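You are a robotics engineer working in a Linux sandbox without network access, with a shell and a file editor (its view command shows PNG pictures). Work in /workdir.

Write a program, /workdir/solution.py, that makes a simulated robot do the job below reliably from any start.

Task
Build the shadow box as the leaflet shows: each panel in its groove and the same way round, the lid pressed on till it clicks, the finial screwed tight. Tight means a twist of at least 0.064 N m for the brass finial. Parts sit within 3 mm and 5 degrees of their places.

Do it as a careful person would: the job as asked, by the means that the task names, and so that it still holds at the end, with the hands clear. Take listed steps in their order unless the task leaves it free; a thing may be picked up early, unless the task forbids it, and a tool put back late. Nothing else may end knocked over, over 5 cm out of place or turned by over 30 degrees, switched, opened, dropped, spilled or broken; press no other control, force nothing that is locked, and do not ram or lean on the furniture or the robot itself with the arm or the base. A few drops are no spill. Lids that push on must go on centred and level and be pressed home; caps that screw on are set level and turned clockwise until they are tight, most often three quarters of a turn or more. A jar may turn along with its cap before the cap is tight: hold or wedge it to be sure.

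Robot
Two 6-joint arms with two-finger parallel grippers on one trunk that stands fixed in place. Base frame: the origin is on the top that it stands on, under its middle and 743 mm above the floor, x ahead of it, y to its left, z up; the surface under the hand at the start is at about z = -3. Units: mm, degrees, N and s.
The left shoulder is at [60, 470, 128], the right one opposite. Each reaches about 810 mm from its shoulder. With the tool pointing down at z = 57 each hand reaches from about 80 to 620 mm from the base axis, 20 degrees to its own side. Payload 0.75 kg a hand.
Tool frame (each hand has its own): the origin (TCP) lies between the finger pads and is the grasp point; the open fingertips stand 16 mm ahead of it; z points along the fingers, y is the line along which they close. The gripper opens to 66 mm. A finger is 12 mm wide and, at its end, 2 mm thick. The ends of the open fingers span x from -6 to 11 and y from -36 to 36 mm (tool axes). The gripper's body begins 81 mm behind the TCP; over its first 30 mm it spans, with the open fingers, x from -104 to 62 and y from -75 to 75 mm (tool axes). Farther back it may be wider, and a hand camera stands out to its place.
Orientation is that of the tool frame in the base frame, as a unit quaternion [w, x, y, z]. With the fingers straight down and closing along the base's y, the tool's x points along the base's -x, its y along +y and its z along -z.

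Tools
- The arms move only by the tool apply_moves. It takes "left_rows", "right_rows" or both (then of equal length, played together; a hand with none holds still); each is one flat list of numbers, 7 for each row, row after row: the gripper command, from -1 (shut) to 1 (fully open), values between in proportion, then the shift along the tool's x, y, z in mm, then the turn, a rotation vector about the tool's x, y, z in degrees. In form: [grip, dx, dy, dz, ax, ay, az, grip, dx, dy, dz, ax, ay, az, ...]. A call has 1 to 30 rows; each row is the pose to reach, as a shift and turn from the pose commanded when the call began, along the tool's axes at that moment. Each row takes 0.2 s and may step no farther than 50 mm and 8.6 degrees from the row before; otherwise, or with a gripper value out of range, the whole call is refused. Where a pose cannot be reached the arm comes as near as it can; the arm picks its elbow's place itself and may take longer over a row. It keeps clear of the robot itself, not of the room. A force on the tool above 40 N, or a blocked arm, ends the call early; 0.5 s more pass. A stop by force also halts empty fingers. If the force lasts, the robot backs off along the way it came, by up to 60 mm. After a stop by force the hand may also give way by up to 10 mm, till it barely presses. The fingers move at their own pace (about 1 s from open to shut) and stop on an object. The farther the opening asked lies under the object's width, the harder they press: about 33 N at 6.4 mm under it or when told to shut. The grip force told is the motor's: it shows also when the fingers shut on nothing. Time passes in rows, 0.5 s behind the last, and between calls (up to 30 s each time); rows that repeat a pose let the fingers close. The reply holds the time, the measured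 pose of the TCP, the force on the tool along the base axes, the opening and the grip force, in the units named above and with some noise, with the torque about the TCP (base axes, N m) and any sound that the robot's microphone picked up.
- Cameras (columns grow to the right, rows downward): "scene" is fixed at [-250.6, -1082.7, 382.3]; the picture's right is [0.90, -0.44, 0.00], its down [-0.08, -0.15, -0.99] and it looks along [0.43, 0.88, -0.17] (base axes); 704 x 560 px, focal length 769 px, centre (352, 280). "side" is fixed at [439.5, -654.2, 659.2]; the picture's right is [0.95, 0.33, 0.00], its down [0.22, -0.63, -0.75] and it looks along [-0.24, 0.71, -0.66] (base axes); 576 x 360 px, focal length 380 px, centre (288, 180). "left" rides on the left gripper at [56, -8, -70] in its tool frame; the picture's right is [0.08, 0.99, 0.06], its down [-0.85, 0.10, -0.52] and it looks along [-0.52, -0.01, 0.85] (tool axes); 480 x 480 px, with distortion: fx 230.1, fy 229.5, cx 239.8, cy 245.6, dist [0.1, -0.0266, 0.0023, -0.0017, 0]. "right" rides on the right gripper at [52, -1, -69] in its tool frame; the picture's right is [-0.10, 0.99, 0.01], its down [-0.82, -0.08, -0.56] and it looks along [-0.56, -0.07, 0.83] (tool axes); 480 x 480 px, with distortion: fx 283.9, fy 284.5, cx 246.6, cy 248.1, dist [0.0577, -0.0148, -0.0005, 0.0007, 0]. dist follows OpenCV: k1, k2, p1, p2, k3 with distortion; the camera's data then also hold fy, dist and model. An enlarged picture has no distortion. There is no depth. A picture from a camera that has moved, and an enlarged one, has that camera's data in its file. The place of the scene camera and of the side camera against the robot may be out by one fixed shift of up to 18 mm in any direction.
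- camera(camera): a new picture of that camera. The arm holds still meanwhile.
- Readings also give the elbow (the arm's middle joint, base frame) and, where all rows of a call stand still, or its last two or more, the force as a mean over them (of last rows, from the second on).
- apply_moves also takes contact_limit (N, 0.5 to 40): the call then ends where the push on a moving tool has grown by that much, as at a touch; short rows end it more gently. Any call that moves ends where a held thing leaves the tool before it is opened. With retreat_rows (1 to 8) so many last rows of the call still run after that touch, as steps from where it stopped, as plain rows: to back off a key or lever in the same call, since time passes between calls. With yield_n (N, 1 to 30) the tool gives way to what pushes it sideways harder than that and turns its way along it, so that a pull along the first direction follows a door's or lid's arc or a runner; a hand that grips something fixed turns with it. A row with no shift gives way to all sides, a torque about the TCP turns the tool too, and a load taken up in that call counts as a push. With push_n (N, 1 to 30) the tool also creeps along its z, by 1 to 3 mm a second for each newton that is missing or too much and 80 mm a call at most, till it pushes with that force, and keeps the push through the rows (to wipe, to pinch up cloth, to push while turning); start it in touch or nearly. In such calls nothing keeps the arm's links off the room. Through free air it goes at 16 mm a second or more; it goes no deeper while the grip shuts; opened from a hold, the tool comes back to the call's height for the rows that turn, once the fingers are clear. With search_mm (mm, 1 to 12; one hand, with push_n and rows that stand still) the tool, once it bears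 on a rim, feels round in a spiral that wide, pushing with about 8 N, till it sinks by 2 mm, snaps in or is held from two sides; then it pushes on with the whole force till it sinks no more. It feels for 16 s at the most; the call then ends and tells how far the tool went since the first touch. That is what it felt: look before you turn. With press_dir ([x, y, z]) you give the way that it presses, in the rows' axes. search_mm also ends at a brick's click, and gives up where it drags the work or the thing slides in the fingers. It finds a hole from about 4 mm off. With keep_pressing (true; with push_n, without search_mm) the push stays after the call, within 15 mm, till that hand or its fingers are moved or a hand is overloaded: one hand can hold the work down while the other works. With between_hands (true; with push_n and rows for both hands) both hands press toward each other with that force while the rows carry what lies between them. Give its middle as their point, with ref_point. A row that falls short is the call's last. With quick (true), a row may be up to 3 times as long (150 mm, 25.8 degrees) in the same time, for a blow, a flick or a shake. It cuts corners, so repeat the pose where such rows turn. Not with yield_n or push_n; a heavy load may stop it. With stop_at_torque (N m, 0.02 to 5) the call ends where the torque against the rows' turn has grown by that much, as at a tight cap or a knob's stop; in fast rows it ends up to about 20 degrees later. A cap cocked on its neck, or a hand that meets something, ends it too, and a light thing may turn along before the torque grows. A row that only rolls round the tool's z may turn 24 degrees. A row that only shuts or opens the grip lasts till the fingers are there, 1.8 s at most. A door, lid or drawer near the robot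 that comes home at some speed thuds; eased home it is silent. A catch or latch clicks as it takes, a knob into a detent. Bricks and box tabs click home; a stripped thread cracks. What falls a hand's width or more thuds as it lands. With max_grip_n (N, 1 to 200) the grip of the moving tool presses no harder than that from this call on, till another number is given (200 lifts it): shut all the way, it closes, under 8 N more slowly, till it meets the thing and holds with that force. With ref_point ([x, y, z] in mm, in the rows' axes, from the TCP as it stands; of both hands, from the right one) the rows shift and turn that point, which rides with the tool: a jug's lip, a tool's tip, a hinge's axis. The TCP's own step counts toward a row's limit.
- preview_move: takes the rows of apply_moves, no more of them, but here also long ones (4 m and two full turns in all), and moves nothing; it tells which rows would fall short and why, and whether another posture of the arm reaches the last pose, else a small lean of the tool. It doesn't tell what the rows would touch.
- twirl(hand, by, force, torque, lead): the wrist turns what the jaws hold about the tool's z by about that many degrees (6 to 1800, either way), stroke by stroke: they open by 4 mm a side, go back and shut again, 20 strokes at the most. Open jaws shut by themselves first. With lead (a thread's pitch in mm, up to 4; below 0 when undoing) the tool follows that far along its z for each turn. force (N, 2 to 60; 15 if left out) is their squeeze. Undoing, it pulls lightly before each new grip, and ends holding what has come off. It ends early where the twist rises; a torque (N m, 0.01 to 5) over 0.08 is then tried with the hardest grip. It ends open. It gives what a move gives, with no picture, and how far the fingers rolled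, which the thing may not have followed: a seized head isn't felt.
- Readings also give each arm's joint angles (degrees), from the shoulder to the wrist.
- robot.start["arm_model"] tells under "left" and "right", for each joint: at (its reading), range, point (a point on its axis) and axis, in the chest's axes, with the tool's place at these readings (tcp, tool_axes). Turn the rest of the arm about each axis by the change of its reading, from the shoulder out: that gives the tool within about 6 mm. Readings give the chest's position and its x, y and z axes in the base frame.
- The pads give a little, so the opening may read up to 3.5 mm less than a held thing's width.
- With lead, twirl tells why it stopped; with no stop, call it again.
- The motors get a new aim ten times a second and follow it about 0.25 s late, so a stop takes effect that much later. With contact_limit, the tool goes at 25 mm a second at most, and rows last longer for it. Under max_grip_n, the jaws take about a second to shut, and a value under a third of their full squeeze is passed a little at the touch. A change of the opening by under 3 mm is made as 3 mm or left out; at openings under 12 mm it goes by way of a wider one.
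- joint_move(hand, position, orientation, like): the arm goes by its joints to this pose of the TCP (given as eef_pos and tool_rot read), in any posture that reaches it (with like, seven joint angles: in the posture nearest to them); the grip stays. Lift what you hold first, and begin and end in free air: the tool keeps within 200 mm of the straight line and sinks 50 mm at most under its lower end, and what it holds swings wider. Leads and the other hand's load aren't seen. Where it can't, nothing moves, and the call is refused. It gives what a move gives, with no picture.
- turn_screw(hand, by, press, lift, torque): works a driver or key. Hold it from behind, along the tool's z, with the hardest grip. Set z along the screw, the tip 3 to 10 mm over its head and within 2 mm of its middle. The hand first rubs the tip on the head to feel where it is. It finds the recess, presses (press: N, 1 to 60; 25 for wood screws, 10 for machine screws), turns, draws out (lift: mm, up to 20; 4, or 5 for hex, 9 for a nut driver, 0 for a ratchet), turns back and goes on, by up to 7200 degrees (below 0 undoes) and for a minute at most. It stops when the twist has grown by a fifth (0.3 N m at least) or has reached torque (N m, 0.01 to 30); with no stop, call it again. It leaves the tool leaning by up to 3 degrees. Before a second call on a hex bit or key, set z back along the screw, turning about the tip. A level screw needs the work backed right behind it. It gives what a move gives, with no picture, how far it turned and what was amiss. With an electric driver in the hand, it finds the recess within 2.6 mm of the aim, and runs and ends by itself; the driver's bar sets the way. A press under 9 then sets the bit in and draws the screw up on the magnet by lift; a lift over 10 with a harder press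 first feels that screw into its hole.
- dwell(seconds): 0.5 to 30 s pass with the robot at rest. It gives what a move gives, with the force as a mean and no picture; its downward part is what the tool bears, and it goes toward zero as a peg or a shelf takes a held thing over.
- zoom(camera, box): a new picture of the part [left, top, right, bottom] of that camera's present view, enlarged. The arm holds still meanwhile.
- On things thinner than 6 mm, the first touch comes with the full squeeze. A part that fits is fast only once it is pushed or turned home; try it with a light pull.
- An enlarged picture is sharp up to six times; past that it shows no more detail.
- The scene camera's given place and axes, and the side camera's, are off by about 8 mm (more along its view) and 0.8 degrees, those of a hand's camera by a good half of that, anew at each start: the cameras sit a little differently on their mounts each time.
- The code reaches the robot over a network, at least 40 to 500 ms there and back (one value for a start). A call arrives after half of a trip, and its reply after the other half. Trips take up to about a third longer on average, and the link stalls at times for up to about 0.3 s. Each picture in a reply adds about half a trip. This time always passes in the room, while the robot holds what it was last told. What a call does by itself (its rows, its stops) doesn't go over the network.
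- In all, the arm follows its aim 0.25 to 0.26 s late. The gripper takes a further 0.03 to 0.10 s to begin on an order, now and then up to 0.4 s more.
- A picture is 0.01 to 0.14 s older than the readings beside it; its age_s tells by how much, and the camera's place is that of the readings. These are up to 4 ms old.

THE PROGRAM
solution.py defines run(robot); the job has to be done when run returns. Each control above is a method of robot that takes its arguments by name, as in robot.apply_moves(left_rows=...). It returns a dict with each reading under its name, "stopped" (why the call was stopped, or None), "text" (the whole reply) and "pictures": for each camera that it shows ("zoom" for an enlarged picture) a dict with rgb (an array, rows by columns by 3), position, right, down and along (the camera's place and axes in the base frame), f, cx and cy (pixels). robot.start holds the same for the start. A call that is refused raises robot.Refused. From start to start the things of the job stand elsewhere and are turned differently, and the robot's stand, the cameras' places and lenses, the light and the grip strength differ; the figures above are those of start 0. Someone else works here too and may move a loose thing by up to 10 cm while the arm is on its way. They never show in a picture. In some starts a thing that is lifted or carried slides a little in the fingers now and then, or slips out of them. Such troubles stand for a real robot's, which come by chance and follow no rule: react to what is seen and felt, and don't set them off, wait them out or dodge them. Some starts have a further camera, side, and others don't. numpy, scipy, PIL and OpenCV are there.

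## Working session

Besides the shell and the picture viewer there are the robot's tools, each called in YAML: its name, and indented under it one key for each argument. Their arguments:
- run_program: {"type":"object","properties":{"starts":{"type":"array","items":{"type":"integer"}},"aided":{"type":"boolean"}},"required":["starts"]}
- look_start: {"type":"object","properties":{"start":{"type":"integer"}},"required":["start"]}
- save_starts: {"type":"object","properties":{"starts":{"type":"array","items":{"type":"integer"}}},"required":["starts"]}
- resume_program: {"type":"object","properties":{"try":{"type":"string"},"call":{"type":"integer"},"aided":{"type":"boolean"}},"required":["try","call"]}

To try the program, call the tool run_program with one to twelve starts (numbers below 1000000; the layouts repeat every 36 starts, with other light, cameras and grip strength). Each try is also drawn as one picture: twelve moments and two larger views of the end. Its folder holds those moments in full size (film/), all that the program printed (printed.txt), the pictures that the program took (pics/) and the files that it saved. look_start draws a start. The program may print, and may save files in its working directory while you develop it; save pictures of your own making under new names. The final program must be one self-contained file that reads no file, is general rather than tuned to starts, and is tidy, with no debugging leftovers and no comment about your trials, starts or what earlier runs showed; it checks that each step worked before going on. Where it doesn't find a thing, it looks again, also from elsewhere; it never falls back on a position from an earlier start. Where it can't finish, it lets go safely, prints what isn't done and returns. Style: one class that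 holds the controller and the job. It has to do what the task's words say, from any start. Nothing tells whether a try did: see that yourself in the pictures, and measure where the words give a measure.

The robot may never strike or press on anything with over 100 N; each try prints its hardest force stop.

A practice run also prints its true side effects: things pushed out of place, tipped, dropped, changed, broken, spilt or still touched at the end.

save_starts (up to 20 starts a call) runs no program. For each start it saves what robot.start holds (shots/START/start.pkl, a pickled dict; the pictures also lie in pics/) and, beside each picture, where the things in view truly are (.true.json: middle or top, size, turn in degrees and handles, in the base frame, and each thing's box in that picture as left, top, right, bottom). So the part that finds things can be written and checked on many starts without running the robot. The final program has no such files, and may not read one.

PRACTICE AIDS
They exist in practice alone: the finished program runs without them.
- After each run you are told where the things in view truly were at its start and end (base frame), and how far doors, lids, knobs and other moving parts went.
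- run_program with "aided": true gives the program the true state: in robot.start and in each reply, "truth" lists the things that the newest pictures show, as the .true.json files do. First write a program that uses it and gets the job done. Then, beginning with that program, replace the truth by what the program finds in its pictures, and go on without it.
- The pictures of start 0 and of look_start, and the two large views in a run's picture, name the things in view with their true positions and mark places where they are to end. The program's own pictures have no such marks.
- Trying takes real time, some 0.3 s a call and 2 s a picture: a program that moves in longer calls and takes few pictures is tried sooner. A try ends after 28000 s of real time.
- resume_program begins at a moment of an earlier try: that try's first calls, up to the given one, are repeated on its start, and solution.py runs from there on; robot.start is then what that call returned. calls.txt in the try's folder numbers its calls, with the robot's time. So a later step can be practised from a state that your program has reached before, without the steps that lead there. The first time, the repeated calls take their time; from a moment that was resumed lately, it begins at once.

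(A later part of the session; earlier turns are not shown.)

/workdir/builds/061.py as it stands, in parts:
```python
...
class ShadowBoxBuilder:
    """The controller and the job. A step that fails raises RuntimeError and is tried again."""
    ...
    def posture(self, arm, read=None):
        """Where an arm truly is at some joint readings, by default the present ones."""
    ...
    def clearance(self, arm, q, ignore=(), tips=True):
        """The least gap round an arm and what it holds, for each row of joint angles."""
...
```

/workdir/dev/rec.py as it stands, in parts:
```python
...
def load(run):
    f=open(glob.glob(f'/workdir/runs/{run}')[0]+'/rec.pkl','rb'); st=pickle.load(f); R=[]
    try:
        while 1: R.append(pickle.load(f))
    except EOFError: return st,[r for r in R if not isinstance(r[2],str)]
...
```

run_program:
  starts: [245,238,248,249,250,251,252,253,254,255]

```text
start 245: the program ran to its end; ended at 1770 s after 734 calls; force stops 0; side effects: none; picture: runs/061_start245/film.png
truly, at the start (base frame, mm): grooved case middle [295.0, 73.0, 55.0], turned 159.0 degrees; sky panel middle [231.0, -285.0, 52.0], turned 57.0 degrees; hills panel middle [344.0, 252.0, 52.0], turned -105.0 degrees; village panel middle [264.0, 274.0, 52.0], turned 75.0 degrees; forest panel middle [188.0, -257.0, 52.0], turned -123.0 degrees; stag panel middle [304.0, 263.0, 52.0], turned -105.0 degrees; clear pane middle [145.0, -229.0, 52.0], turned -123.0 degrees; gabled lid middle [406.0, 235.0, 40.0], turned -105.0 degrees; brass finial middle [202.0, 299.0, 6.0], turned -162.0 degrees; panel board middle [349.0, 250.0, 5.0], turned 75.0 degrees; slotted board middle [210.0, -271.0, 5.0], turned 57.0 degrees; shadow box leaflet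 middle [543.0, -92.0, 129.0], turned -106.0 degrees
truly, at the end (base frame, mm): grooved case middle [163.0, -12.0, 55.0], turned -179.0 degrees; sky panel middle [164.0, -40.0, 62.0], turned -179.0 degrees; hills panel middle [163.0, -28.0, 62.0], turned -179.0 degrees; village panel middle [163.0, -18.0, 62.0], turned -179.0 degrees; forest panel middle [163.0, -6.0, 62.0], turned -179.0 degrees; stag panel middle [163.0, 6.0, 62.0], turned -179.0 degrees; clear pane middle [163.0, 17.0, 62.0], turned 1.0 degrees; gabled lid middle [163.0, -12.0, 135.0], turned 1.0 degrees; brass finial middle [163.0, -12.0, 169.0], turned 32.0 degrees; slotted board middle [209.0, -272.0, 5.0], turned 57.0 degrees; panel board middle [348.0, 251.0, 5.0], turned 75.0 degrees; shadow box leaflet middle [543.0, -92.0, 129.0], turned -106.0 degrees
set the finial on: the finial is not between the fingers
The shadow box is built.

start 238: the program ran to its end; ended at 1481 s after 719 calls; force stops 0; side effects: none; picture: runs/061_start238/film.png
truly, at the start (base frame, mm): grooved case middle [165.0, -11.0, 59.0], turned 95.0 degrees; sky panel middle [240.0, -266.0, 56.0], turned -107.0 degrees; hills panel middle [281.0, -279.0, 56.0], turned 73.0 degrees; village panel middle [407.0, 201.0, 56.0], turned 78.0 degrees; forest panel middle [200.0, -254.0, 56.0], turned -107.0 degrees; stag panel middle [303.0, 224.0, 56.0], turned 78.0 degrees; clear pane middle [355.0, 213.0, 56.0], turned 78.0 degrees; gabled lid middle [107.0, -231.0, 44.0], turned -88.0 degrees; brass finial middle [182.0, 300.0, 9.0], turned 27.0 degrees; slotted board middle [329.0, 218.0, 7.0], turned -102.0 degrees; shadow box leaflet middle [493.0, -100.0, 131.0], turned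 -105.0 degrees; panel board middle [195.0, -252.0, 7.0], turned -107.0 degrees
truly, at the end (base frame, mm): grooved case middle [193.0, -1.0, 59.0], turned 180.0 degrees; sky panel middle [193.0, -30.0, 66.0], turned 180.0 degrees; hills panel middle [192.0, -19.0, 66.0], turned 180.0 degrees; village panel middle [193.0, -7.0, 66.0], turned 180.0 degrees; forest panel middle [192.0, 5.0, 66.0], turned 180.0 degrees; stag panel middle [192.0, 16.0, 66.0], turned 180.0 degrees; clear pane middle [193.0, 28.0, 66.0], turned 0.0 degrees; gabled lid middle [193.0, -1.0, 141.0], turned 180.0 degrees; brass finial middle [193.0, -1.0, 176.0], turned 8.0 degrees; panel board middle [195.0, -253.0, 7.0], turned -108.0 degrees; slotted board middle [328.0, 219.0, 7.0], turned -102.0 degrees; shadow box leaflet middle [493.0, -100.0, 131.0], turned -105.0 degrees
fit the hills panel: the hills panel did not enter its groove
press the lid on: the case is not where it should be
The shadow box is built.

start 248: the program ran to its end; ended at 1562 s after 656 calls; force stops 0; side effects: none; picture: runs/061_start248/film.png
truly, at the start (base frame, mm): grooved case middle [347.0, 71.0, 50.0], turned 35.0 degrees; sky panel middle [352.0, 345.0, 46.0], turned -79.0 degrees; hills panel middle [303.0, 336.0, 47.0], turned 100.0 degrees; village panel middle [438.0, -180.0, 46.0], turned 93.0 degrees; forest panel middle [398.0, -182.0, 46.0], turned 93.0 degrees; stag panel middle [401.0, 354.0, 47.0], turned 100.0 degrees; clear pane middle [478.0, -178.0, 46.0], turned -87.0 degrees; gabled lid middle [272.0, -240.0, 27.0], turned -71.0 degrees; brass finial middle [170.0, 324.0, 3.0], turned -159.0 degrees; panel board middle [393.0, -182.0, 1.0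], turned -87.0 degrees; slotted board middle [327.0, 340.0, 1.0], turned -80.0 degrees; shadow box leaflet middle [610.0, -2.0, 125.0], turned -87.0 degrees
truly, at the end (base frame, mm): grooved case middle [189.0, 17.0, 50.0], turned -1.0 degrees; sky panel middle [189.0, 44.0, 56.0], turned -1.0 degrees; hills panel middle [189.0, 34.0, 56.0], turned -1.0 degrees; village panel middle [188.0, 23.0, 56.0], turned -1.0 degrees; forest panel middle [189.0, 12.0, 56.0], turned -1.0 degrees; stag panel middle [188.0, 0.0, 56.0], turned -1.0 degrees; clear pane middle [188.0, -10.0, 56.0], turned -1.0 degrees; gabled lid middle [189.0, 17.0, 126.0], turned 179.0 degrees; brass finial middle [189.0, 17.0, 160.0], turned 95.0 degrees; slotted board middle [324.0, 341.0, 1.0], turned -80.0 degrees; panel board middle [393.0, -182.0, 1.0], turned -87.0 degrees
The shadow box is built.

start 249: the program ran to its end; ended at 1544 s after 672 calls; force stops 0; side effects: none; picture: runs/061_start249/film.png
truly, at the start (base frame, mm): grooved case middle [257.0, 3.0, 47.0], turned -82.0 degrees; sky panel middle [359.0, 247.0, 44.0], turned -102.0 degrees; hills panel middle [173.0, -233.0, 44.0], turned 68.0 degrees; village panel middle [405.0, 236.0, 44.0], turned 78.0 degrees; forest panel middle [313.0, 257.0, 44.0], turned -102.0 degrees; stag panel middle [208.0, -246.0, 44.0], turned -111.0 degrees; clear pane middle [243.0, -260.0, 44.0], turned -111.0 degrees; gabled lid middle [41.0, -275.0, 28.0], turned -107.0 degrees; brass finial middle [175.0, 332.0, 3.0], turned -35.0 degrees; shadow box leaflet middle [489.0, -27.0, 126.0], turned -103.0 degrees; slotted board middle [336.0, 252.0, 1.0], turned -102.0 degrees; panel board middle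 [169.0, -231.0, 1.0], turned -112.0 degrees
truly, at the end (base frame, mm): grooved case middle [204.0, -2.0, 47.0], turned -1.0 degrees; sky panel middle [205.0, 24.0, 53.0], turned -1.0 degrees; hills panel middle [204.0, 13.0, 53.0], turned -1.0 degrees; village panel middle [204.0, 3.0, 53.0], turned -1.0 degrees; forest panel middle [203.0, -7.0, 53.0], turned -1.0 degrees; stag panel middle [203.0, -18.0, 53.0], turned -1.0 degrees; clear pane middle [203.0, -28.0, 53.0], turned 179.0 degrees; gabled lid middle [204.0, -2.0, 120.0], turned 179.0 degrees; brass finial middle [204.0, -2.0, 151.0], turned 168.0 degrees; slotted board middle [333.0, 253.0, 1.0], turned -102.0 degrees; panel board middle [169.0, -232.0, 1.0], turned -112.0 degrees; shadow box leaflet middle [489.0, -27.0, 126.0], turned -103.0 degrees
The shadow box is built.

start 250: the program ran to its end; ended at 1467 s after 700 calls; force stops 0; side effects: none; picture: runs/061_start250/film.png
truly, at the start (base frame, mm): grooved case middle [246.0, 11.0, 57.0], turned 126.0 degrees; sky panel middle [274.0, -297.0, 53.0], turned 69.0 degrees; hills panel middle [250.0, 248.0, 53.0], turned 77.0 degrees; village panel middle [347.0, 226.0, 53.0], turned 78.0 degrees; forest panel middle [237.0, -283.0, 53.0], turned 69.0 degrees; stag panel middle [200.0, -269.0, 53.0], turned 69.0 degrees; clear pane middle [298.0, 237.0, 53.0], turned 78.0 degrees; gabled lid middle [87.0, -197.0, 39.0], turned 122.0 degrees; brass finial middle [208.0, 322.0, 25.0], turned -111.0 degrees; shadow box leaflet middle [472.0, -47.0, 133.0], turned -100.0 degrees; slotted board middle [274.0, 242.0, 8.0], turned -102.0 degrees; panel board middle [196.0, -267.0, 8.0], turned -111.0 degrees
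truly, at the end (base frame, mm): grooved case middle [192.0, 2.0, 57.0], turned -179.0 degrees; sky panel middle [193.0, -25.0, 63.0], turned -179.0 degrees; hills panel middle [193.0, -14.0, 63.0], turned -179.0 degrees; village panel middle [192.0, -3.0, 63.0], turned -179.0 degrees; forest panel middle [193.0, 8.0, 63.0], turned -179.0 degrees; stag panel middle [192.0, 19.0, 63.0], turned -179.0 degrees; clear pane middle [191.0, 30.0, 63.0], turned 1.0 degrees; gabled lid middle [192.0, 2.0, 133.0], turned 1.0 degrees; brass finial middle [192.0, 2.0, 166.0], turned 91.0 degrees; panel board middle [195.0, -267.0, 8.0], turned -111.0 degrees; slotted board middle [273.0, 242.0, 8.0], turned -102.0 degrees; shadow box leaflet middle [472.0, -47.0, 133.0], turned -100.0 degrees
The shadow box is built.

start 251: the program ran to its end; ended at 1466 s after 678 calls; force stops 0; side effects: none; picture: runs/061_start251/film.png
truly, at the start (base frame, mm): grooved case middle [211.0, 83.0, 52.0], turned 165.0 degrees; sky panel middle [192.0, -277.0, 49.0], turned 68.0 degrees; hills panel middle [122.0, -248.0, 49.0], turned 68.0 degrees; village panel middle [235.0, 235.0, 49.0], turned 75.0 degrees; forest panel middle [157.0, -263.0, 49.0], turned 68.0 degrees; stag panel middle [327.0, 211.0, 49.0], turned 75.0 degrees; clear pane middle [281.0, 223.0, 49.0], turned 75.0 degrees; gabled lid middle [52.0, -207.0, 38.0], turned -105.0 degrees; brass finial middle [131.0, 299.0, 8.0], turned -156.0 degrees; shadow box leaflet middle [444.0, -74.0, 131.0], turned -104.0 degrees; slotted board middle [258.0, 229.0, 6.0], turned -105.0 degrees; panel board middle [117.0, -247.0, 6.0], turned -112.0 degrees
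truly, at the end (base frame, mm): grooved case middle [206.0, 2.0, 52.0], turned -178.0 degrees; sky panel middle [207.0, -24.0, 58.0], turned -178.0 degrees; hills panel middle [206.0, -14.0, 58.0], turned -178.0 degrees; village panel middle [205.0, -4.0, 58.0], turned -178.0 degrees; forest panel middle [206.0, 7.0, 58.0], turned -178.0 degrees; stag panel middle [206.0, 17.0, 58.0], turned -178.0 degrees; clear pane middle [205.0, 28.0, 58.0], turned 2.0 degrees; gabled lid middle [206.0, 2.0, 126.0], turned -178.0 degrees; brass finial middle [206.0, 2.0, 158.0], turned 167.0 degrees; slotted board middle [255.0, 231.0, 6.0], turned -105.0 degrees; panel board middle [117.0, -248.0, 6.0], turned -113.0 degrees; shadow box leaflet middle [444.0, -74.0, 131.0], turned -104.0 degrees
The shadow box is built.

start 252: the program ran to its end; ended at 307 s after 162 calls; force stops 0; side effects: none; picture: runs/061_start252/film.png
truly, at the start (base frame, mm): grooved case middle [210.0, -29.0, 51.0], turned -51.0 degrees; sky panel middle [403.0, -266.0, 48.0], turned 97.0 degrees; hills panel middle [280.0, 269.0, 48.0], turned -94.0 degrees; village panel middle [375.0, 262.0, 48.0], turned 86.0 degrees; forest panel middle [365.0, -270.0, 48.0], turned 97.0 degrees; stag panel middle [327.0, -275.0, 48.0], turned -83.0 degrees; clear pane middle [328.0, 266.0, 48.0], turned 86.0 degrees; gabled lid middle [275.0, -294.0, 37.0], turned 97.0 degrees; brass finial middle [155.0, 252.0, 6.0], turned 120.0 degrees; slotted board middle [304.0, 267.0, 4.0], turned -94.0 degrees; shadow box leaflet middle [540.0, 2.0, 129.0], turned -91.0 degrees; panel board middle [322.0, -275.0, 4.0], turned -83.0 degrees
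truly, at the end (base frame, mm): grooved case middle [143.0, 15.0, 51.0], turned -46.0 degrees; sky panel middle [403.0, -266.0, 48.0], turned 97.0 degrees; hills panel middle [280.0, 269.0, 48.0], turned -94.0 degrees; village panel middle [375.0, 262.0, 48.0], turned 86.0 degrees; forest panel middle [365.0, -270.0, 48.0], turned 97.0 degrees; stag panel middle [327.0, -275.0, 48.0], turned -83.0 degrees; clear pane middle [328.0, 266.0, 48.0], turned 86.0 degrees; gabled lid middle [275.0, -294.0, 37.0], turned 97.0 degrees; brass finial middle [155.0, 252.0, 6.0], turned 120.0 degrees; slotted board middle [304.0, 267.0, 4.0], turned -94.0 degrees; panel board middle [322.0, -275.0, 4.0], turned -83.0 degrees
find the case: the case was not seen well enough
find the case: stopped in row 6 (left hand): the arm was blocked (upper arm on something outside); the commanded pose is now the measured one
find the case: stopped in row 5 (left hand): the arm was blocked (upper arm on something outside); the commanded pose is now the measured one
find the case: stopped in row 5 (left hand): the arm was blocked (upper arm on something outside); the commanded pose is now the measured one
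find the case: stopped in row 5 (left hand): the arm was blocked (upper arm on something outside); the commanded pose is now the measured one
find the case: stopped in row 5 (left hand): the arm was blocked (upper arm on something outside); the commanded pose is now the measured one
find the case: stopped in row 5 (left hand): the arm was blocked (upper arm on something outside); the commanded pose is now the measured one
find the case: stopped in row 6 (left hand): the arm was blocked (upper arm on something outside); the commanded pose is now the measured one
find the case: stopped in row 5 (left hand): the arm was blocked (upper arm on something outside); the commanded pose is now the measured one
find the case: stopped in row 6 (left hand): the arm was blocked (upper arm on something outside); the commanded pose is now the measured one
Not done: find the case, find the parts, bring the case within reach, fit the sky panel, fit the hills panel, fit the village panel, fit the forest panel, fit the stag panel, fit the clear pane, press the lid on, check the lid, set the finial on, screw the finial tight

start 253: the program ran to its end; ended at 1802 s after 908 calls; force stops 0; side effects: none; picture: runs/061_start253/film.png
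truly, at the start (base frame, mm): grooved case middle [233.0, 30.0, 52.0], turned -94.0 degrees; sky panel middle [350.0, 234.0, 49.0], turned -105.0 degrees; hills panel middle [306.0, 247.0, 49.0], turned -106.0 degrees; village panel middle [300.0, -273.0, 49.0], turned -95.0 degrees; forest panel middle [263.0, -269.0, 49.0], turned -95.0 degrees; stag panel middle [395.0, 222.0, 49.0], turned -105.0 degrees; clear pane middle [337.0, -276.0, 49.0], turned -95.0 degrees; gabled lid middle [176.0, -279.0, 37.0], turned -91.0 degrees; brass finial middle [193.0, 302.0, 8.0], turned -11.0 degrees; slotted board middle [328.0, 240.0, 6.0], turned -105.0 degrees; shadow box leaflet middle [519.0, -101.0, 131.0], turned -104.0 degrees; panel board middle [259.0, -269.0, 6.0], turned -95.0 degrees
truly, at the end (base frame, mm): grooved case middle [200.0, -1.0, 52.0], turned -1.0 degrees; sky panel middle [200.0, 25.0, 58.0], turned -1.0 degrees; hills panel middle [201.0, 15.0, 58.0], turned -1.0 degrees; village panel middle [200.0, 4.0, 58.0], turned -1.0 degrees; forest panel middle [200.0, -6.0, 58.0], turned -1.0 degrees; stag panel middle [200.0, -16.0, 58.0], turned -1.0 degrees; clear pane middle [200.0, -26.0, 58.0], turned 179.0 degrees; gabled lid middle [200.0, -1.0, 123.0], turned 179.0 degrees; brass finial middle [200.0, -1.0, 154.0], turned 161.0 degrees; panel board middle [256.0, -271.0, 6.0], turned -96.0 degrees; slotted board middle [326.0, 242.0, 6.0], turned -106.0 degrees; shadow box leaflet middle [519.0, -101.0, 131.0], turned -104.0 degrees
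set the finial on: stopped in row 15 (left hand): the held thing left the tool; the commanded pose is now the measured one
set the finial on: the finial is no longer where it was
set the finial on: the finial is no longer where it was
set the finial on: the finial is no longer where it was
set the finial on: stopped in row 5 (left hand): the held thing left the tool; the commanded pose is now the measured one
The shadow box is built.

start 254: the program ran to its end; ended at 1673 s after 806 calls; force stops 0; side effects: none; picture: runs/061_start254/film.png
truly, at the start (base frame, mm): grooved case middle [160.0, 20.0, 48.0], turned -82.0 degrees; sky panel middle [156.0, -214.0, 45.0], turned -94.0 degrees; hills panel middle [192.0, 299.0, 45.0], turned -68.0 degrees; village panel middle [231.0, -219.0, 45.0], turned 86.0 degrees; forest panel middle [149.0, 281.0, 45.0], turned -68.0 degrees; stag panel middle [105.0, 263.0, 45.0], turned 112.0 degrees; clear pane middle [194.0, -217.0, 45.0], turned -94.0 degrees; gabled lid middle [66.0, -216.0, 34.0], turned 6.0 degrees; brass finial middle [41.0, 306.0, 18.0], turned 68.0 degrees; shadow box leaflet middle [403.0, 128.0, 127.0], turned -96.0 degrees; four-hook tree half middle [290.0, -780.0, 94.0], turned -89.0 degrees; two-hook tree half middle [213.0, -761.0, 99.0], turned -89.0 degrees; slotted board middle [127.0, 272.0, 2.0], turned -68.0 degrees; tree board middle [252.0, -765.0, 2.0], turned -89.0 degrees; panel board middle [152.0, -214.0, 2.0], turned -94.0 degrees
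truly, at the end (base frame, mm): grooved case middle [170.0, -6.0, 48.0], turned 3.0 degrees; sky panel middle [168.0, 20.0, 54.0], turned 3.0 degrees; hills panel middle [169.0, 10.0, 54.0], turned 3.0 degrees; village panel middle [170.0, -1.0, 54.0], turned 3.0 degrees; forest panel middle [170.0, -11.0, 54.0], turned 3.0 degrees; stag panel middle [171.0, -21.0, 54.0], turned 3.0 degrees; clear pane middle [172.0, -32.0, 54.0], turned -177.0 degrees; gabled lid middle [170.0, -6.0, 120.0], turned 3.0 degrees; brass finial middle [170.0, -6.0, 152.0], turned -157.0 degrees; shadow box leaflet middle [403.0, 128.0, 127.0], turned -96.0 degrees; panel board middle [151.0, -216.0, 2.0], turned -94.0 degrees; slotted board middle [126.0, 275.0, 2.0], turned -67.0 degrees
fit the stag panel: the stag panel did not enter its groove
set the finial on: stopped in row 6 (left hand): the held thing left the tool; the commanded pose is now the measured one
The shadow box is built.

start 255: the program ran to its end; ended at 2224 s after 995 calls; force stops 0; side effects: none; picture: runs/061_start255/film.png
truly, at the start (base frame, mm): grooved case middle [299.0, 51.0, 57.0], turned -28.0 degrees; sky panel middle [393.0, -177.0, 53.0], turned 97.0 degrees; hills panel middle [309.0, -188.0, 53.0], turned 97.0 degrees; village panel middle [332.0, 306.0, 53.0], turned 98.0 degrees; forest panel middle [351.0, -182.0, 53.0], turned 97.0 degrees; stag panel middle [227.0, 291.0, 53.0], turned 98.0 degrees; clear pane middle [279.0, 298.0, 53.0], turned 98.0 degrees; gabled lid middle [239.0, -291.0, 37.0], turned -58.0 degrees; brass finial middle [93.0, 286.0, 7.0], turned -171.0 degrees; shadow box leaflet middle [521.0, 50.0, 129.0], turned -86.0 degrees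; panel board middle [304.0, -188.0, 5.0], turned -83.0 degrees; slotted board middle [253.0, 294.0, 5.0], turned -82.0 degrees
truly, at the end (base frame, mm): grooved case middle [185.0, -2.0, 57.0], turned -180.0 degrees; sky panel middle [185.0, -31.0, 63.0], turned -180.0 degrees; hills panel middle [186.0, -19.0, 63.0], turned -180.0 degrees; village panel middle [186.0, -8.0, 63.0], turned -180.0 degrees; forest panel middle [185.0, 4.0, 63.0], turned -180.0 degrees; stag panel middle [185.0, 15.0, 63.0], turned -180.0 degrees; clear pane middle [185.0, 27.0, 63.0], turned -180.0 degrees; gabled lid middle [185.0, -2.0, 138.0], turned 0.0 degrees; brass finial middle [185.0, -2.0, 174.0], turned 95.0 degrees; slotted board middle [252.0, 295.0, 5.0], turned -82.0 degrees; panel board middle [194.0, -213.0, 5.0], turned -71.0 degrees; shadow box leaflet middle [523.0, 51.0, 129.0], turned -85.0 degrees
bring the case within reach: stopped in row 8 (left hand): the held thing left the tool; the commanded pose is now the measured one
fit the sky panel: stopped in row 12 (right hand): the held thing left the tool; the commanded pose is now the measured one
fit the hills panel: the hills panel is no longer where it was
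press the lid on: the lid is no longer where it was
The shadow box is built.
```

```bash
cd /workdir; grep -v leaflet runs/061_start252/log.txt | cut -c1-200 | sed -n '10,70p'; sed -n 1,86p src/e_motion.py
```

```text
[34 t50]   see 27 r case 0.93 131 [ 0.2 -1.  -0.4 -0.   0.   0. ] misfit 0.50
[46 t89] > find case cpu 16 scale 1.0000
[46 t89]   see 38 l case 0.99 472 [ 1.1 -5.6  1.5  0.  -0.   0.5] misfit 11.45
[46 t89]   see 44 r case 0.96 443 [-3.  -3.  -3.3 -0.   0.   0.1] misfit 0.47
[46 t89]   see 16 l case 0.89 282 [ 1.4  0.3  0.2 -0.   0.   0.1] misfit 0.28
[46 t89]   see 30 r case 0.87 277 [-0.3  0.6  1.3  0.  -0.  -0.1] misfit 1.37
[46 t89]   see 33 r case 0.92 226 [ 0.  -0.2  0.1 -0.   0.   0. ] misfit 1.39
[46 t89]   see 10 l case 0.89 172 [ 0.4  0.6 -0.5  0.   0.  -0. ] misfit 0.92
[46 t89]   see 19 l case 0.93 123 [ 0.1 -0.   0.  -0.   0.  -0. ] misfit 0.59
[46 t89]   see 27 r case 0.90 151 [ 0.1 -0.1 -0.1 -0.   0.   0. ] misfit 0.97
[46 t89]   see 24 r case 0.94 101 [-0.4 -0.4  0.1 -0.   0.  -0. ] misfit 1.35
[46 t89]   see 13 l case 0.91 97 [ 0. -0.  0. -0. -0.  0.] misfit 0.69
[51 t111]   see 51 l case 0.90 338 [ 0.3 -0.2  0.3  0.  -0.  -0.1] misfit 0.68
[56 t125]   see 56 l case 0.99 545 [ 0.   0.7 -0.   0.  -0.   0. ] misfit 0.89
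[61 t138]   see 61 l case 0.91 525 [ 0.1 -0.1 -0.5 -0.  -0.   0. ] misfit 1.58
[65 t148]   see 65 l case 0.95 692 [-0.   1.   0.7  0.  -0.   0. ] misfit 1.46
[69 t158]   see 69 l case 0.86 624 [-0.1  0.2  0.2  0.  -0.   0. ] misfit 1.56
[73 t168]   see 73 l case 0.87 656 [ 0.1  0.  -0.2 -0.   0.  -0. ] misfit 2.02
[79 t180]   see 79 r case 0.90 369 [-0.5 -0.3 -0.4  0.   0.  -0. ] misfit 2.04
[84 t193]   see 84 r case 0.94 570 [-0.  -0.1 -0.6  0.   0.   0. ] misfit 1.70
[88 t200]   MISS 88 r case 0.06 566 [0. 0. 0. 0. 0. 0.]
[92 t209]   MISS 92 r case 0.07 675 [0. 0. 0. 0. 0. 0.]
[95 t214]   MISS 95 r case 0.03 610 [0. 0. 0. 0. 0. 0.]
[98 t220]   MISS 98 r case 0.04 639 [0. 0. 0. 0. 0. 0.]
[99 t224] FAIL calibrate the case was not seen well enough
[99 t224] > recover cpu 31 scale 0.9473
[99 t224] > clear_hands cpu 31 scale 0.9473
[99 t224] > calibrate cpu 31 scale 0.9473
[100 t226]   TEXT ['the left upper arm leant on something, up to 40 N', 'hardest press of base, trunk or arm so far: 40 N', 'stopped in row 6 (left hand): the arm was blocked (upper arm on something o
[100 t226] FAIL calibrate stopped in row 6 (left hand): the arm was blocked (upper arm on something outside); the commanded pose is now the measured one
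[100 t226] > recover cpu 31 scale 1.0000
[100 t226] > clear_hands cpu 31 scale 1.0000
[101 t227]   TEXT ['hardest press of base, trunk or arm so far: 40 N']
[102 t228]   TEXT ['hardest press of base, trunk or arm so far: 40 N']
[103 t230]   TEXT ['hardest press of base, trunk or arm so far: 40 N']
[104 t231]   TEXT ['hardest press of base, trunk or arm so far: 40 N']
[105 t232]   TEXT ['hardest press of base, trunk or arm so far: 40 N']
[106 t233]   TEXT ['hardest press of base, trunk or arm so far: 40 N']
[106 t233] > calibrate cpu 31 scale 1.0000
[107 t235]   TEXT ['the left upper arm leant on something, up to 36 N', 'hardest press of base, trunk or arm so far: 40 N', 'stopped in row 5 (left hand): the arm was blocked (upper arm on something o
[107 t235] FAIL calibrate stopped in row 5 (left hand): the arm was blocked (upper arm on something outside); the commanded pose is now the measured one
[107 t235] > recover cpu 31 scale 1.0000
[107 t235] > clear_hands cpu 31 scale 1.0000
[108 t236]   TEXT ['the left upper arm leant on something, up to 7 N', 'hardest press of base, trunk or arm so far: 40 N']
[109 t238]   TEXT ['the left upper arm leant on something, up to 6 N', 'hardest press of base, trunk or arm so far: 40 N']
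[110 t239]   TEXT ['hardest press of base, trunk or arm so far: 40 N']
[111 t240]   TEXT ['hardest press of base, trunk or arm so far: 40 N']
[112 t241]   TEXT ['hardest press of base, trunk or arm so far: 40 N']
[113 t243]   TEXT ['hardest press of base, trunk or arm so far: 40 N']
[113 t243] > calibrate cpu 31 scale 1.0000
[114 t244]   TEXT ['the left upper arm leant on something, up to 34 N', 'hardest press of base, trunk or arm so far: 40 N', 'stopped in row 5 (left hand): the arm was blocked (upper arm on something o
[114 t244] FAIL calibrate stopped in row 5 (left hand): the arm was blocked (upper arm on something outside); the commanded pose is now the measured one
[114 t244] > recover cpu 31 scale 1.0000
[114 t244] > clear_hands cpu 31 scale 1.0000
[115 t245]   TEXT ['hardest press of base, trunk or arm so far: 40 N']
[116 t247]   TEXT ['hardest press of base, trunk or arm so far: 40 N']
[117 t248]   TEXT ['hardest press of base, trunk or arm so far: 40 N']
[118 t250]   TEXT ['hardest press of base, trunk or arm so far: 40 N']
[119 t251]   TEXT ['hardest press of base, trunk or arm so far: 40 N']
[120 t252]   TEXT ['hardest press of base, trunk or arm so far: 40 N']
[120 t252] > calibrate cpu 31 scale 1.0000
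    # ------------------------------------------------------------------------------------ keeping clear

    def room(self, points, ignore=(), arm=None):
        """How far points are from the fixtures, the things and, if one arm is named, the other."""
        bodies = [(part, np.eye(4)) for part in FIXTURES + self.walls + self.unexplored]
        gaps = distances(points, bodies + [(t.hull, self.placing(t)) for t in self.known([*ignore, arm and self.held(arm)])])
        if arm:
            opposite = self.other(arm)
            for middle, radius in zip(*arm_balls(self.posture(opposite).frames, opposite.opening)):
                gaps = np.minimum(gaps, norm(points - middle, axis=-1) - radius - 10)
        return gaps

    @staticmethod
    def holder(thing):
        return thing.spot and thing.spot.holder

    def held(self, arm):
        return next((thing for thing in self.things if self.holder(thing) is arm), None)

    def clearance(self, arm, q, ignore=(), tips=True):
        """The least gap round an arm and what it holds, for each row of joint angles."""
        frames = links(arm.shoulder, np.atleast_2d(q))
        points, radii = arm_balls(frames, arm.opening, tips)
        own = norm(points[:, :6, None] - points[:, None, 8:], axis=-1) - radii[:6, None] - radii[8:] + 25
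        thing = self.held(arm)
        if thing:
            points = np.concatenate([points, apply(frames[5] @ self.placing(thing, thing.spot.pose), thing.skin)], 1)
            radii = np.pad(radii, (0, len(thing.skin)))
        gaps = np.minimum(self.room(points, ignore, arm), points[..., 2] - self.table) - radii
        return np.minimum(gaps.min(1), own.min((1, 2)))

    def ease(self, arm, tools, ignore=(), tips=True):
        """The clearance at each of a stack of tool poses; far below zero where the joints can't do it.

        The robot keeps a hand off its base by the joints' readings, so the pose that these give has to be clear too.
        """
        hand, base = wire(finger_shape(arm.opening) + HAND_BODY[:2], 14), [(solid(HOUSING), shift(*arm.shoulder[:2]))]

        def as_read(q):
            return distances(apply(links(arm.shoulder, q - self.unknowns[arm.errors][:6])[5], hand), base).min(1)

        q = solve_joints(arm.shoulder, tools)
        gaps, fine = np.full(q.shape[:-1], -1e3), within_limits(q)
        if fine.any():
            gaps[fine] = np.concatenate([np.minimum(self.clearance(arm, part, ignore, tips), as_read(part) - 9)
                                         for part in np.array_split(q[fine], fine.sum() // 300 + 1)])
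        return gaps

    def route(self, arm, goal):
        """Joint angles to pass on a clear way to goal. Ways grow from both ends, mostly upward, till two meet."""
        start = self.posture(arm).q
        need = min(22, *self.clearance(arm, [start, goal])) - 4

        def clear(a, b):
            return self.clearance(arm, np.linspace(a, b, int(norm((b - a) / [2, 2, 2, 3, 3, 6])) + 2)).min() >= need

        if clear(start, goal):
            return [goal]
        trees = [[start]], [[goal]]
        for count, stride in enumerate(np.linspace(0.15, 2, 500)):
            ways, opposite = trees[count % 2], trees[1 - count % 2]
            way = ways[self.random.integers(len(ways)) * (self.random.random() < stride / 2)]
            via = way[-1] + min(stride * self.random.uniform(0.3, 1), 1) * (RAISED - way[-1]) * [0, 1, 1, 1, 1, 0]
            via = np.clip(via + stride * self.random.normal(size=6) * [10, 6, 6, 10, 10, 10], JOINT_LOW, JOINT_HIGH)
            if clear(way[-1], via):
                ways.append(way + [via])
                for rest in opposite[:1] + opposite[1:][-2:]:
                    if clear(via, rest[-1]):
                        return (rest + [via] + way[::-1] if count % 2 else way + [via] + rest[::-1])[1:]
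        raise RuntimeError(f'the {arm.name} arm has no clear way')

    # ------------------------------------------------------------------------------------ moving

    def call(self, control, *arms, **arguments):
        """Runs a control that moves arms, and raises if it was stopped or fell short."""
        self.readings, self.at_rest = control(**arguments), False
        lines = self.readings['text'].splitlines()
        self.clicks += sum(line.startswith('heard') and ('snap' in line or 'click' in line) for line in lines)
        trouble = self.readings['stopped'] or next((line for line in lines if 'out of reach' in line), None)
        if trouble:
            for arm in arms:
                self.take_over(arm)
            raise RuntimeError(trouble)

    @staticmethod
    def rows(arm, poses):
```

View /workdir/runs/061_start252/film.png

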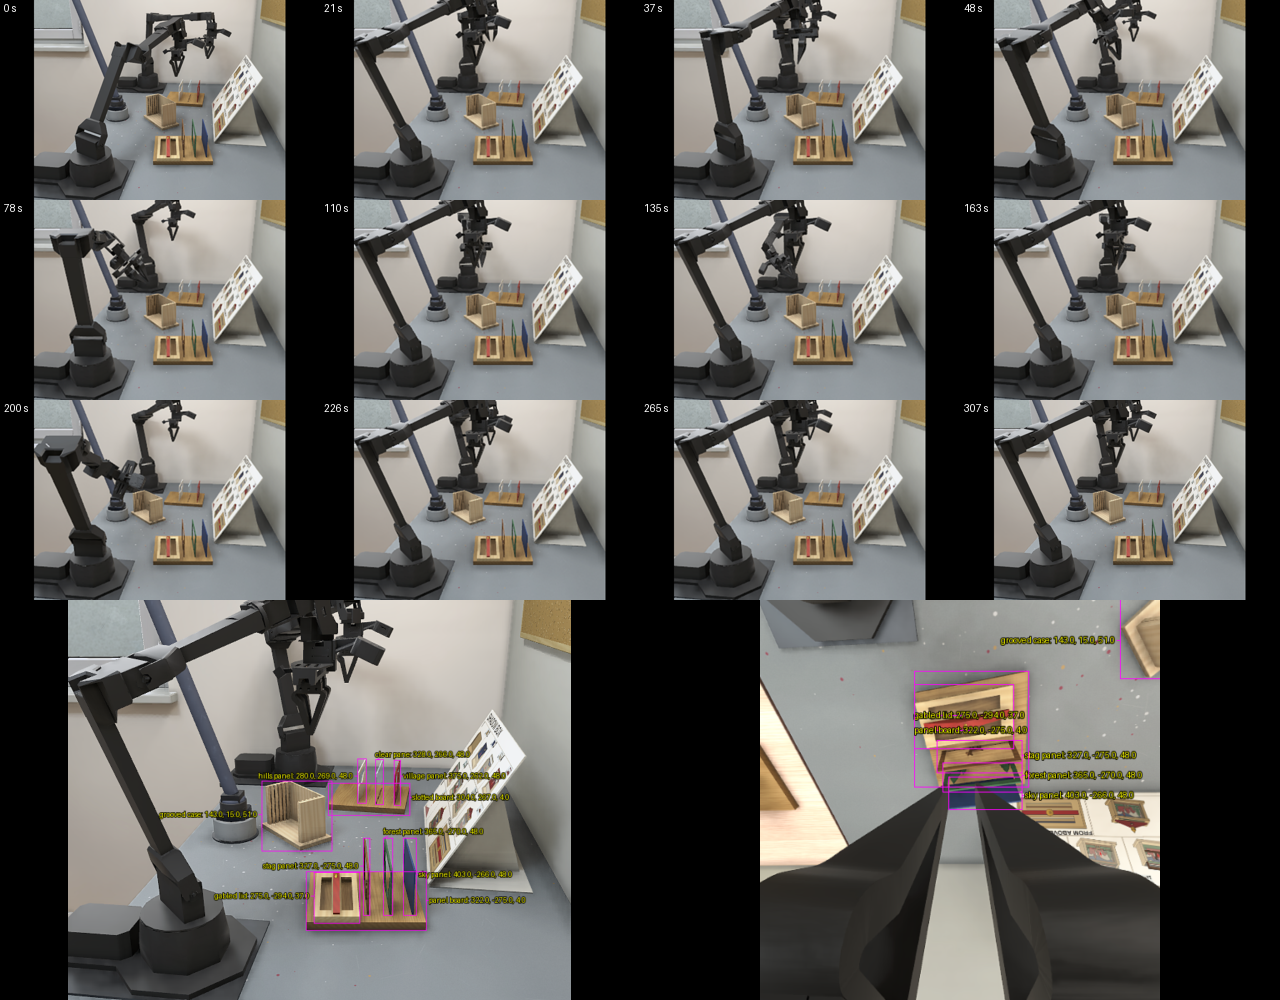

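```bash
cd /workdir; grep -n "FIXTURES" -B6 -A8 src/b_shapes.py; sed -n 149,162p src/a_geometry.py; cat > v/q.py <<'E'
from off import *
import rec
st,R=rec.load('061_start252'); B=ShadowBoxBuilder(Record(start=st)); a=B.arms[0]; B.unexplored=[]
for n in 99,100,101,106,107,108,109,110,114:
    B.readings=o=R[n-1][2]; print(n,o['left_eef_pos'],o['left_elbow'],B.posture(a).q[:3],B.clearance(a,B.posture(a).q),[l for l in o['text'].split('\n') if 'leant' in l])
P=np.array([np.r_[s['left_eef_pos'],s['right_eef_pos']] for s in (pickle.load(open(f,'rb')) for f in glob.glob('shots/*/start.pkl'))]); print(P.min(0),P.max(0),norm(P[:,:2]-(60,470),axis=1).min(),norm(P[:,3:5]-(60,-470),axis=1).min())
E
./py v/q.py; grep -l "leant" runs/0[456]*/log.txt | xargs grep -m1 -o "\[[0-9]* t.*leant on something, up to [0-9]* N" | cut -c1-150
```

```text
146-                              *[(x - 1.6, 10, x - 1.6, 22, x + 1.6, 22, x + 1.6, 10) for x in (-7.3, -2.2, 7, 12.7)]),
147-    'clear pane': [solid(box(both(70), both(1.5), (-11, 0)), FROST)],
148-}
149-HAND_BODY = [solid(box(both(22), both(74), (-112, -82))), solid(box((-104, 62), both(24), (-135, -83))),
150-             solid(box(both(28), both(32), (-230, -110)))]
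151-# The robot's own mast and arm bases, and the nearest that walls or other things behind the bases can be.
152:FIXTURES = [solid(prism(ring(55, 8), 2, (-20, 110))),
153-            solid(np.vstack([box(both(25), both(25), [100]), box((-350, -150), both(25), [600])]))]
154-HOUSING = prism([(x, y) for x, half in ((-205, 100), (61, 100), (105, 56)) for y in both(half)], 2, (0, 85.4))
155:FIXTURES += [solid(part + (60, 470 * side, 0)) for side in (1, -1) for part in (
156-    box((-215, 106), both(108), (-20, 8)), 0.93 * HOUSING, prism(ring(66, 12), 2, (0, 150)))]
157:FIXTURES += [wall(shift(x, y) @ rz(yaw)) for x, y, yaw in ((50, 595, 9), (0, 595, 0), (166, 595, -14), (0, -670, 180))]
158-
159-
def arm_balls(frames, opening, tips=True):
    """Balls (middles, radii) that cover an arm, with or without its fingertips. Those of the hand come last."""
    hand = [(0, 0, -150, 38), (0, 0, -100, 35), (48, 0, -88, 30), (-78, 0, -110, 36), (-40, 0, -130, 35)]
    for side in 1, -1:
        hand += [(0, 50 * side, -100, 30)]
        hand += [(x, side * (opening / 2 + y), z, r) for x, y, z, r in
                 [(0, 18, -50, 24)] + [(0, 11, -20, 14), (2, 5, 0, 8), (2, 2, 11, 5)] * tips]
    groups = ((1, [(0, 0, 220, 32), (0, 0, 295, 30)]), (2, [(0, 0, z, 38) for z in range(0, 301, 60)]), (5, hand))
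    return (np.concatenate([apply(frames[link], np.array(balls)[:, :3]) for link, balls in groups], -2),
            np.array([ball[3] for _, balls in groups for ball in balls]))


99 [239.0, 290.5, 327.6] [38.1, 492.1, 432.1] [-44.68 -17.12  88.69] [25.1] []
100 [219.1, 313.1, 306.3] [14.9, 515.1, 427.0] [-44.66 -23.38  98.17] [0.77] ['the left upper arm leant on something, up to 40 N']
101 [219.2, 313.4, 306.5] [14.9, 515.1, 427.0] [-44.66 -23.45  98.18] [0.51] []
106 [240.5, 290.8, 330.0] [39.0, 491.0, 432.0] [-44.78 -16.83  87.95] [26.16] []
107 [218.8, 312.8, 307.4] [15.1, 515.0, 427.1] [-44.76 -23.33  97.91] [0.84] ['the left upper arm leant on something, up to 36 N']
108 [218.8, 313.1, 307.5] [15.1, 515.0, 427.1] [-44.78 -23.31  97.88] [0.89] ['the left upper arm leant on something, up to 7 N']
109 [217.9, 314.0, 333.3] [19.1, 510.8, 428.0] [-44.85 -22.3   91.9 ] [4.69] ['the left upper arm leant on something, up to 6 N']
110 [218.1, 313.8, 358.8] [26.0, 504.0, 430.1] [-44.93 -20.39  85.08] [11.98] []
114 [217.5, 311.7, 307.1] [14.9, 515.0, 426.9] [-45.12 -23.32  97.96] [0.45] ['the left upper arm leant on something, up to 34 N']
[ 273.1   93.3  231.1  270.1 -471.   202. ] [391.3 455.3 336.3 394.8  -2.5 287.3] 236.6334084612737 334.4025269043283
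runs/047_start206/log.txt:[302 t636]   TEXT ['the left upper arm leant on something, up to 7 N
runs/054_start236/log.txt:[306 t680]   TEXT ['the left upper arm leant on something, up to 10 N
runs/061_start252/log.txt:[100 t226]   TEXT ['the left upper arm leant on something, up to 40 N
```

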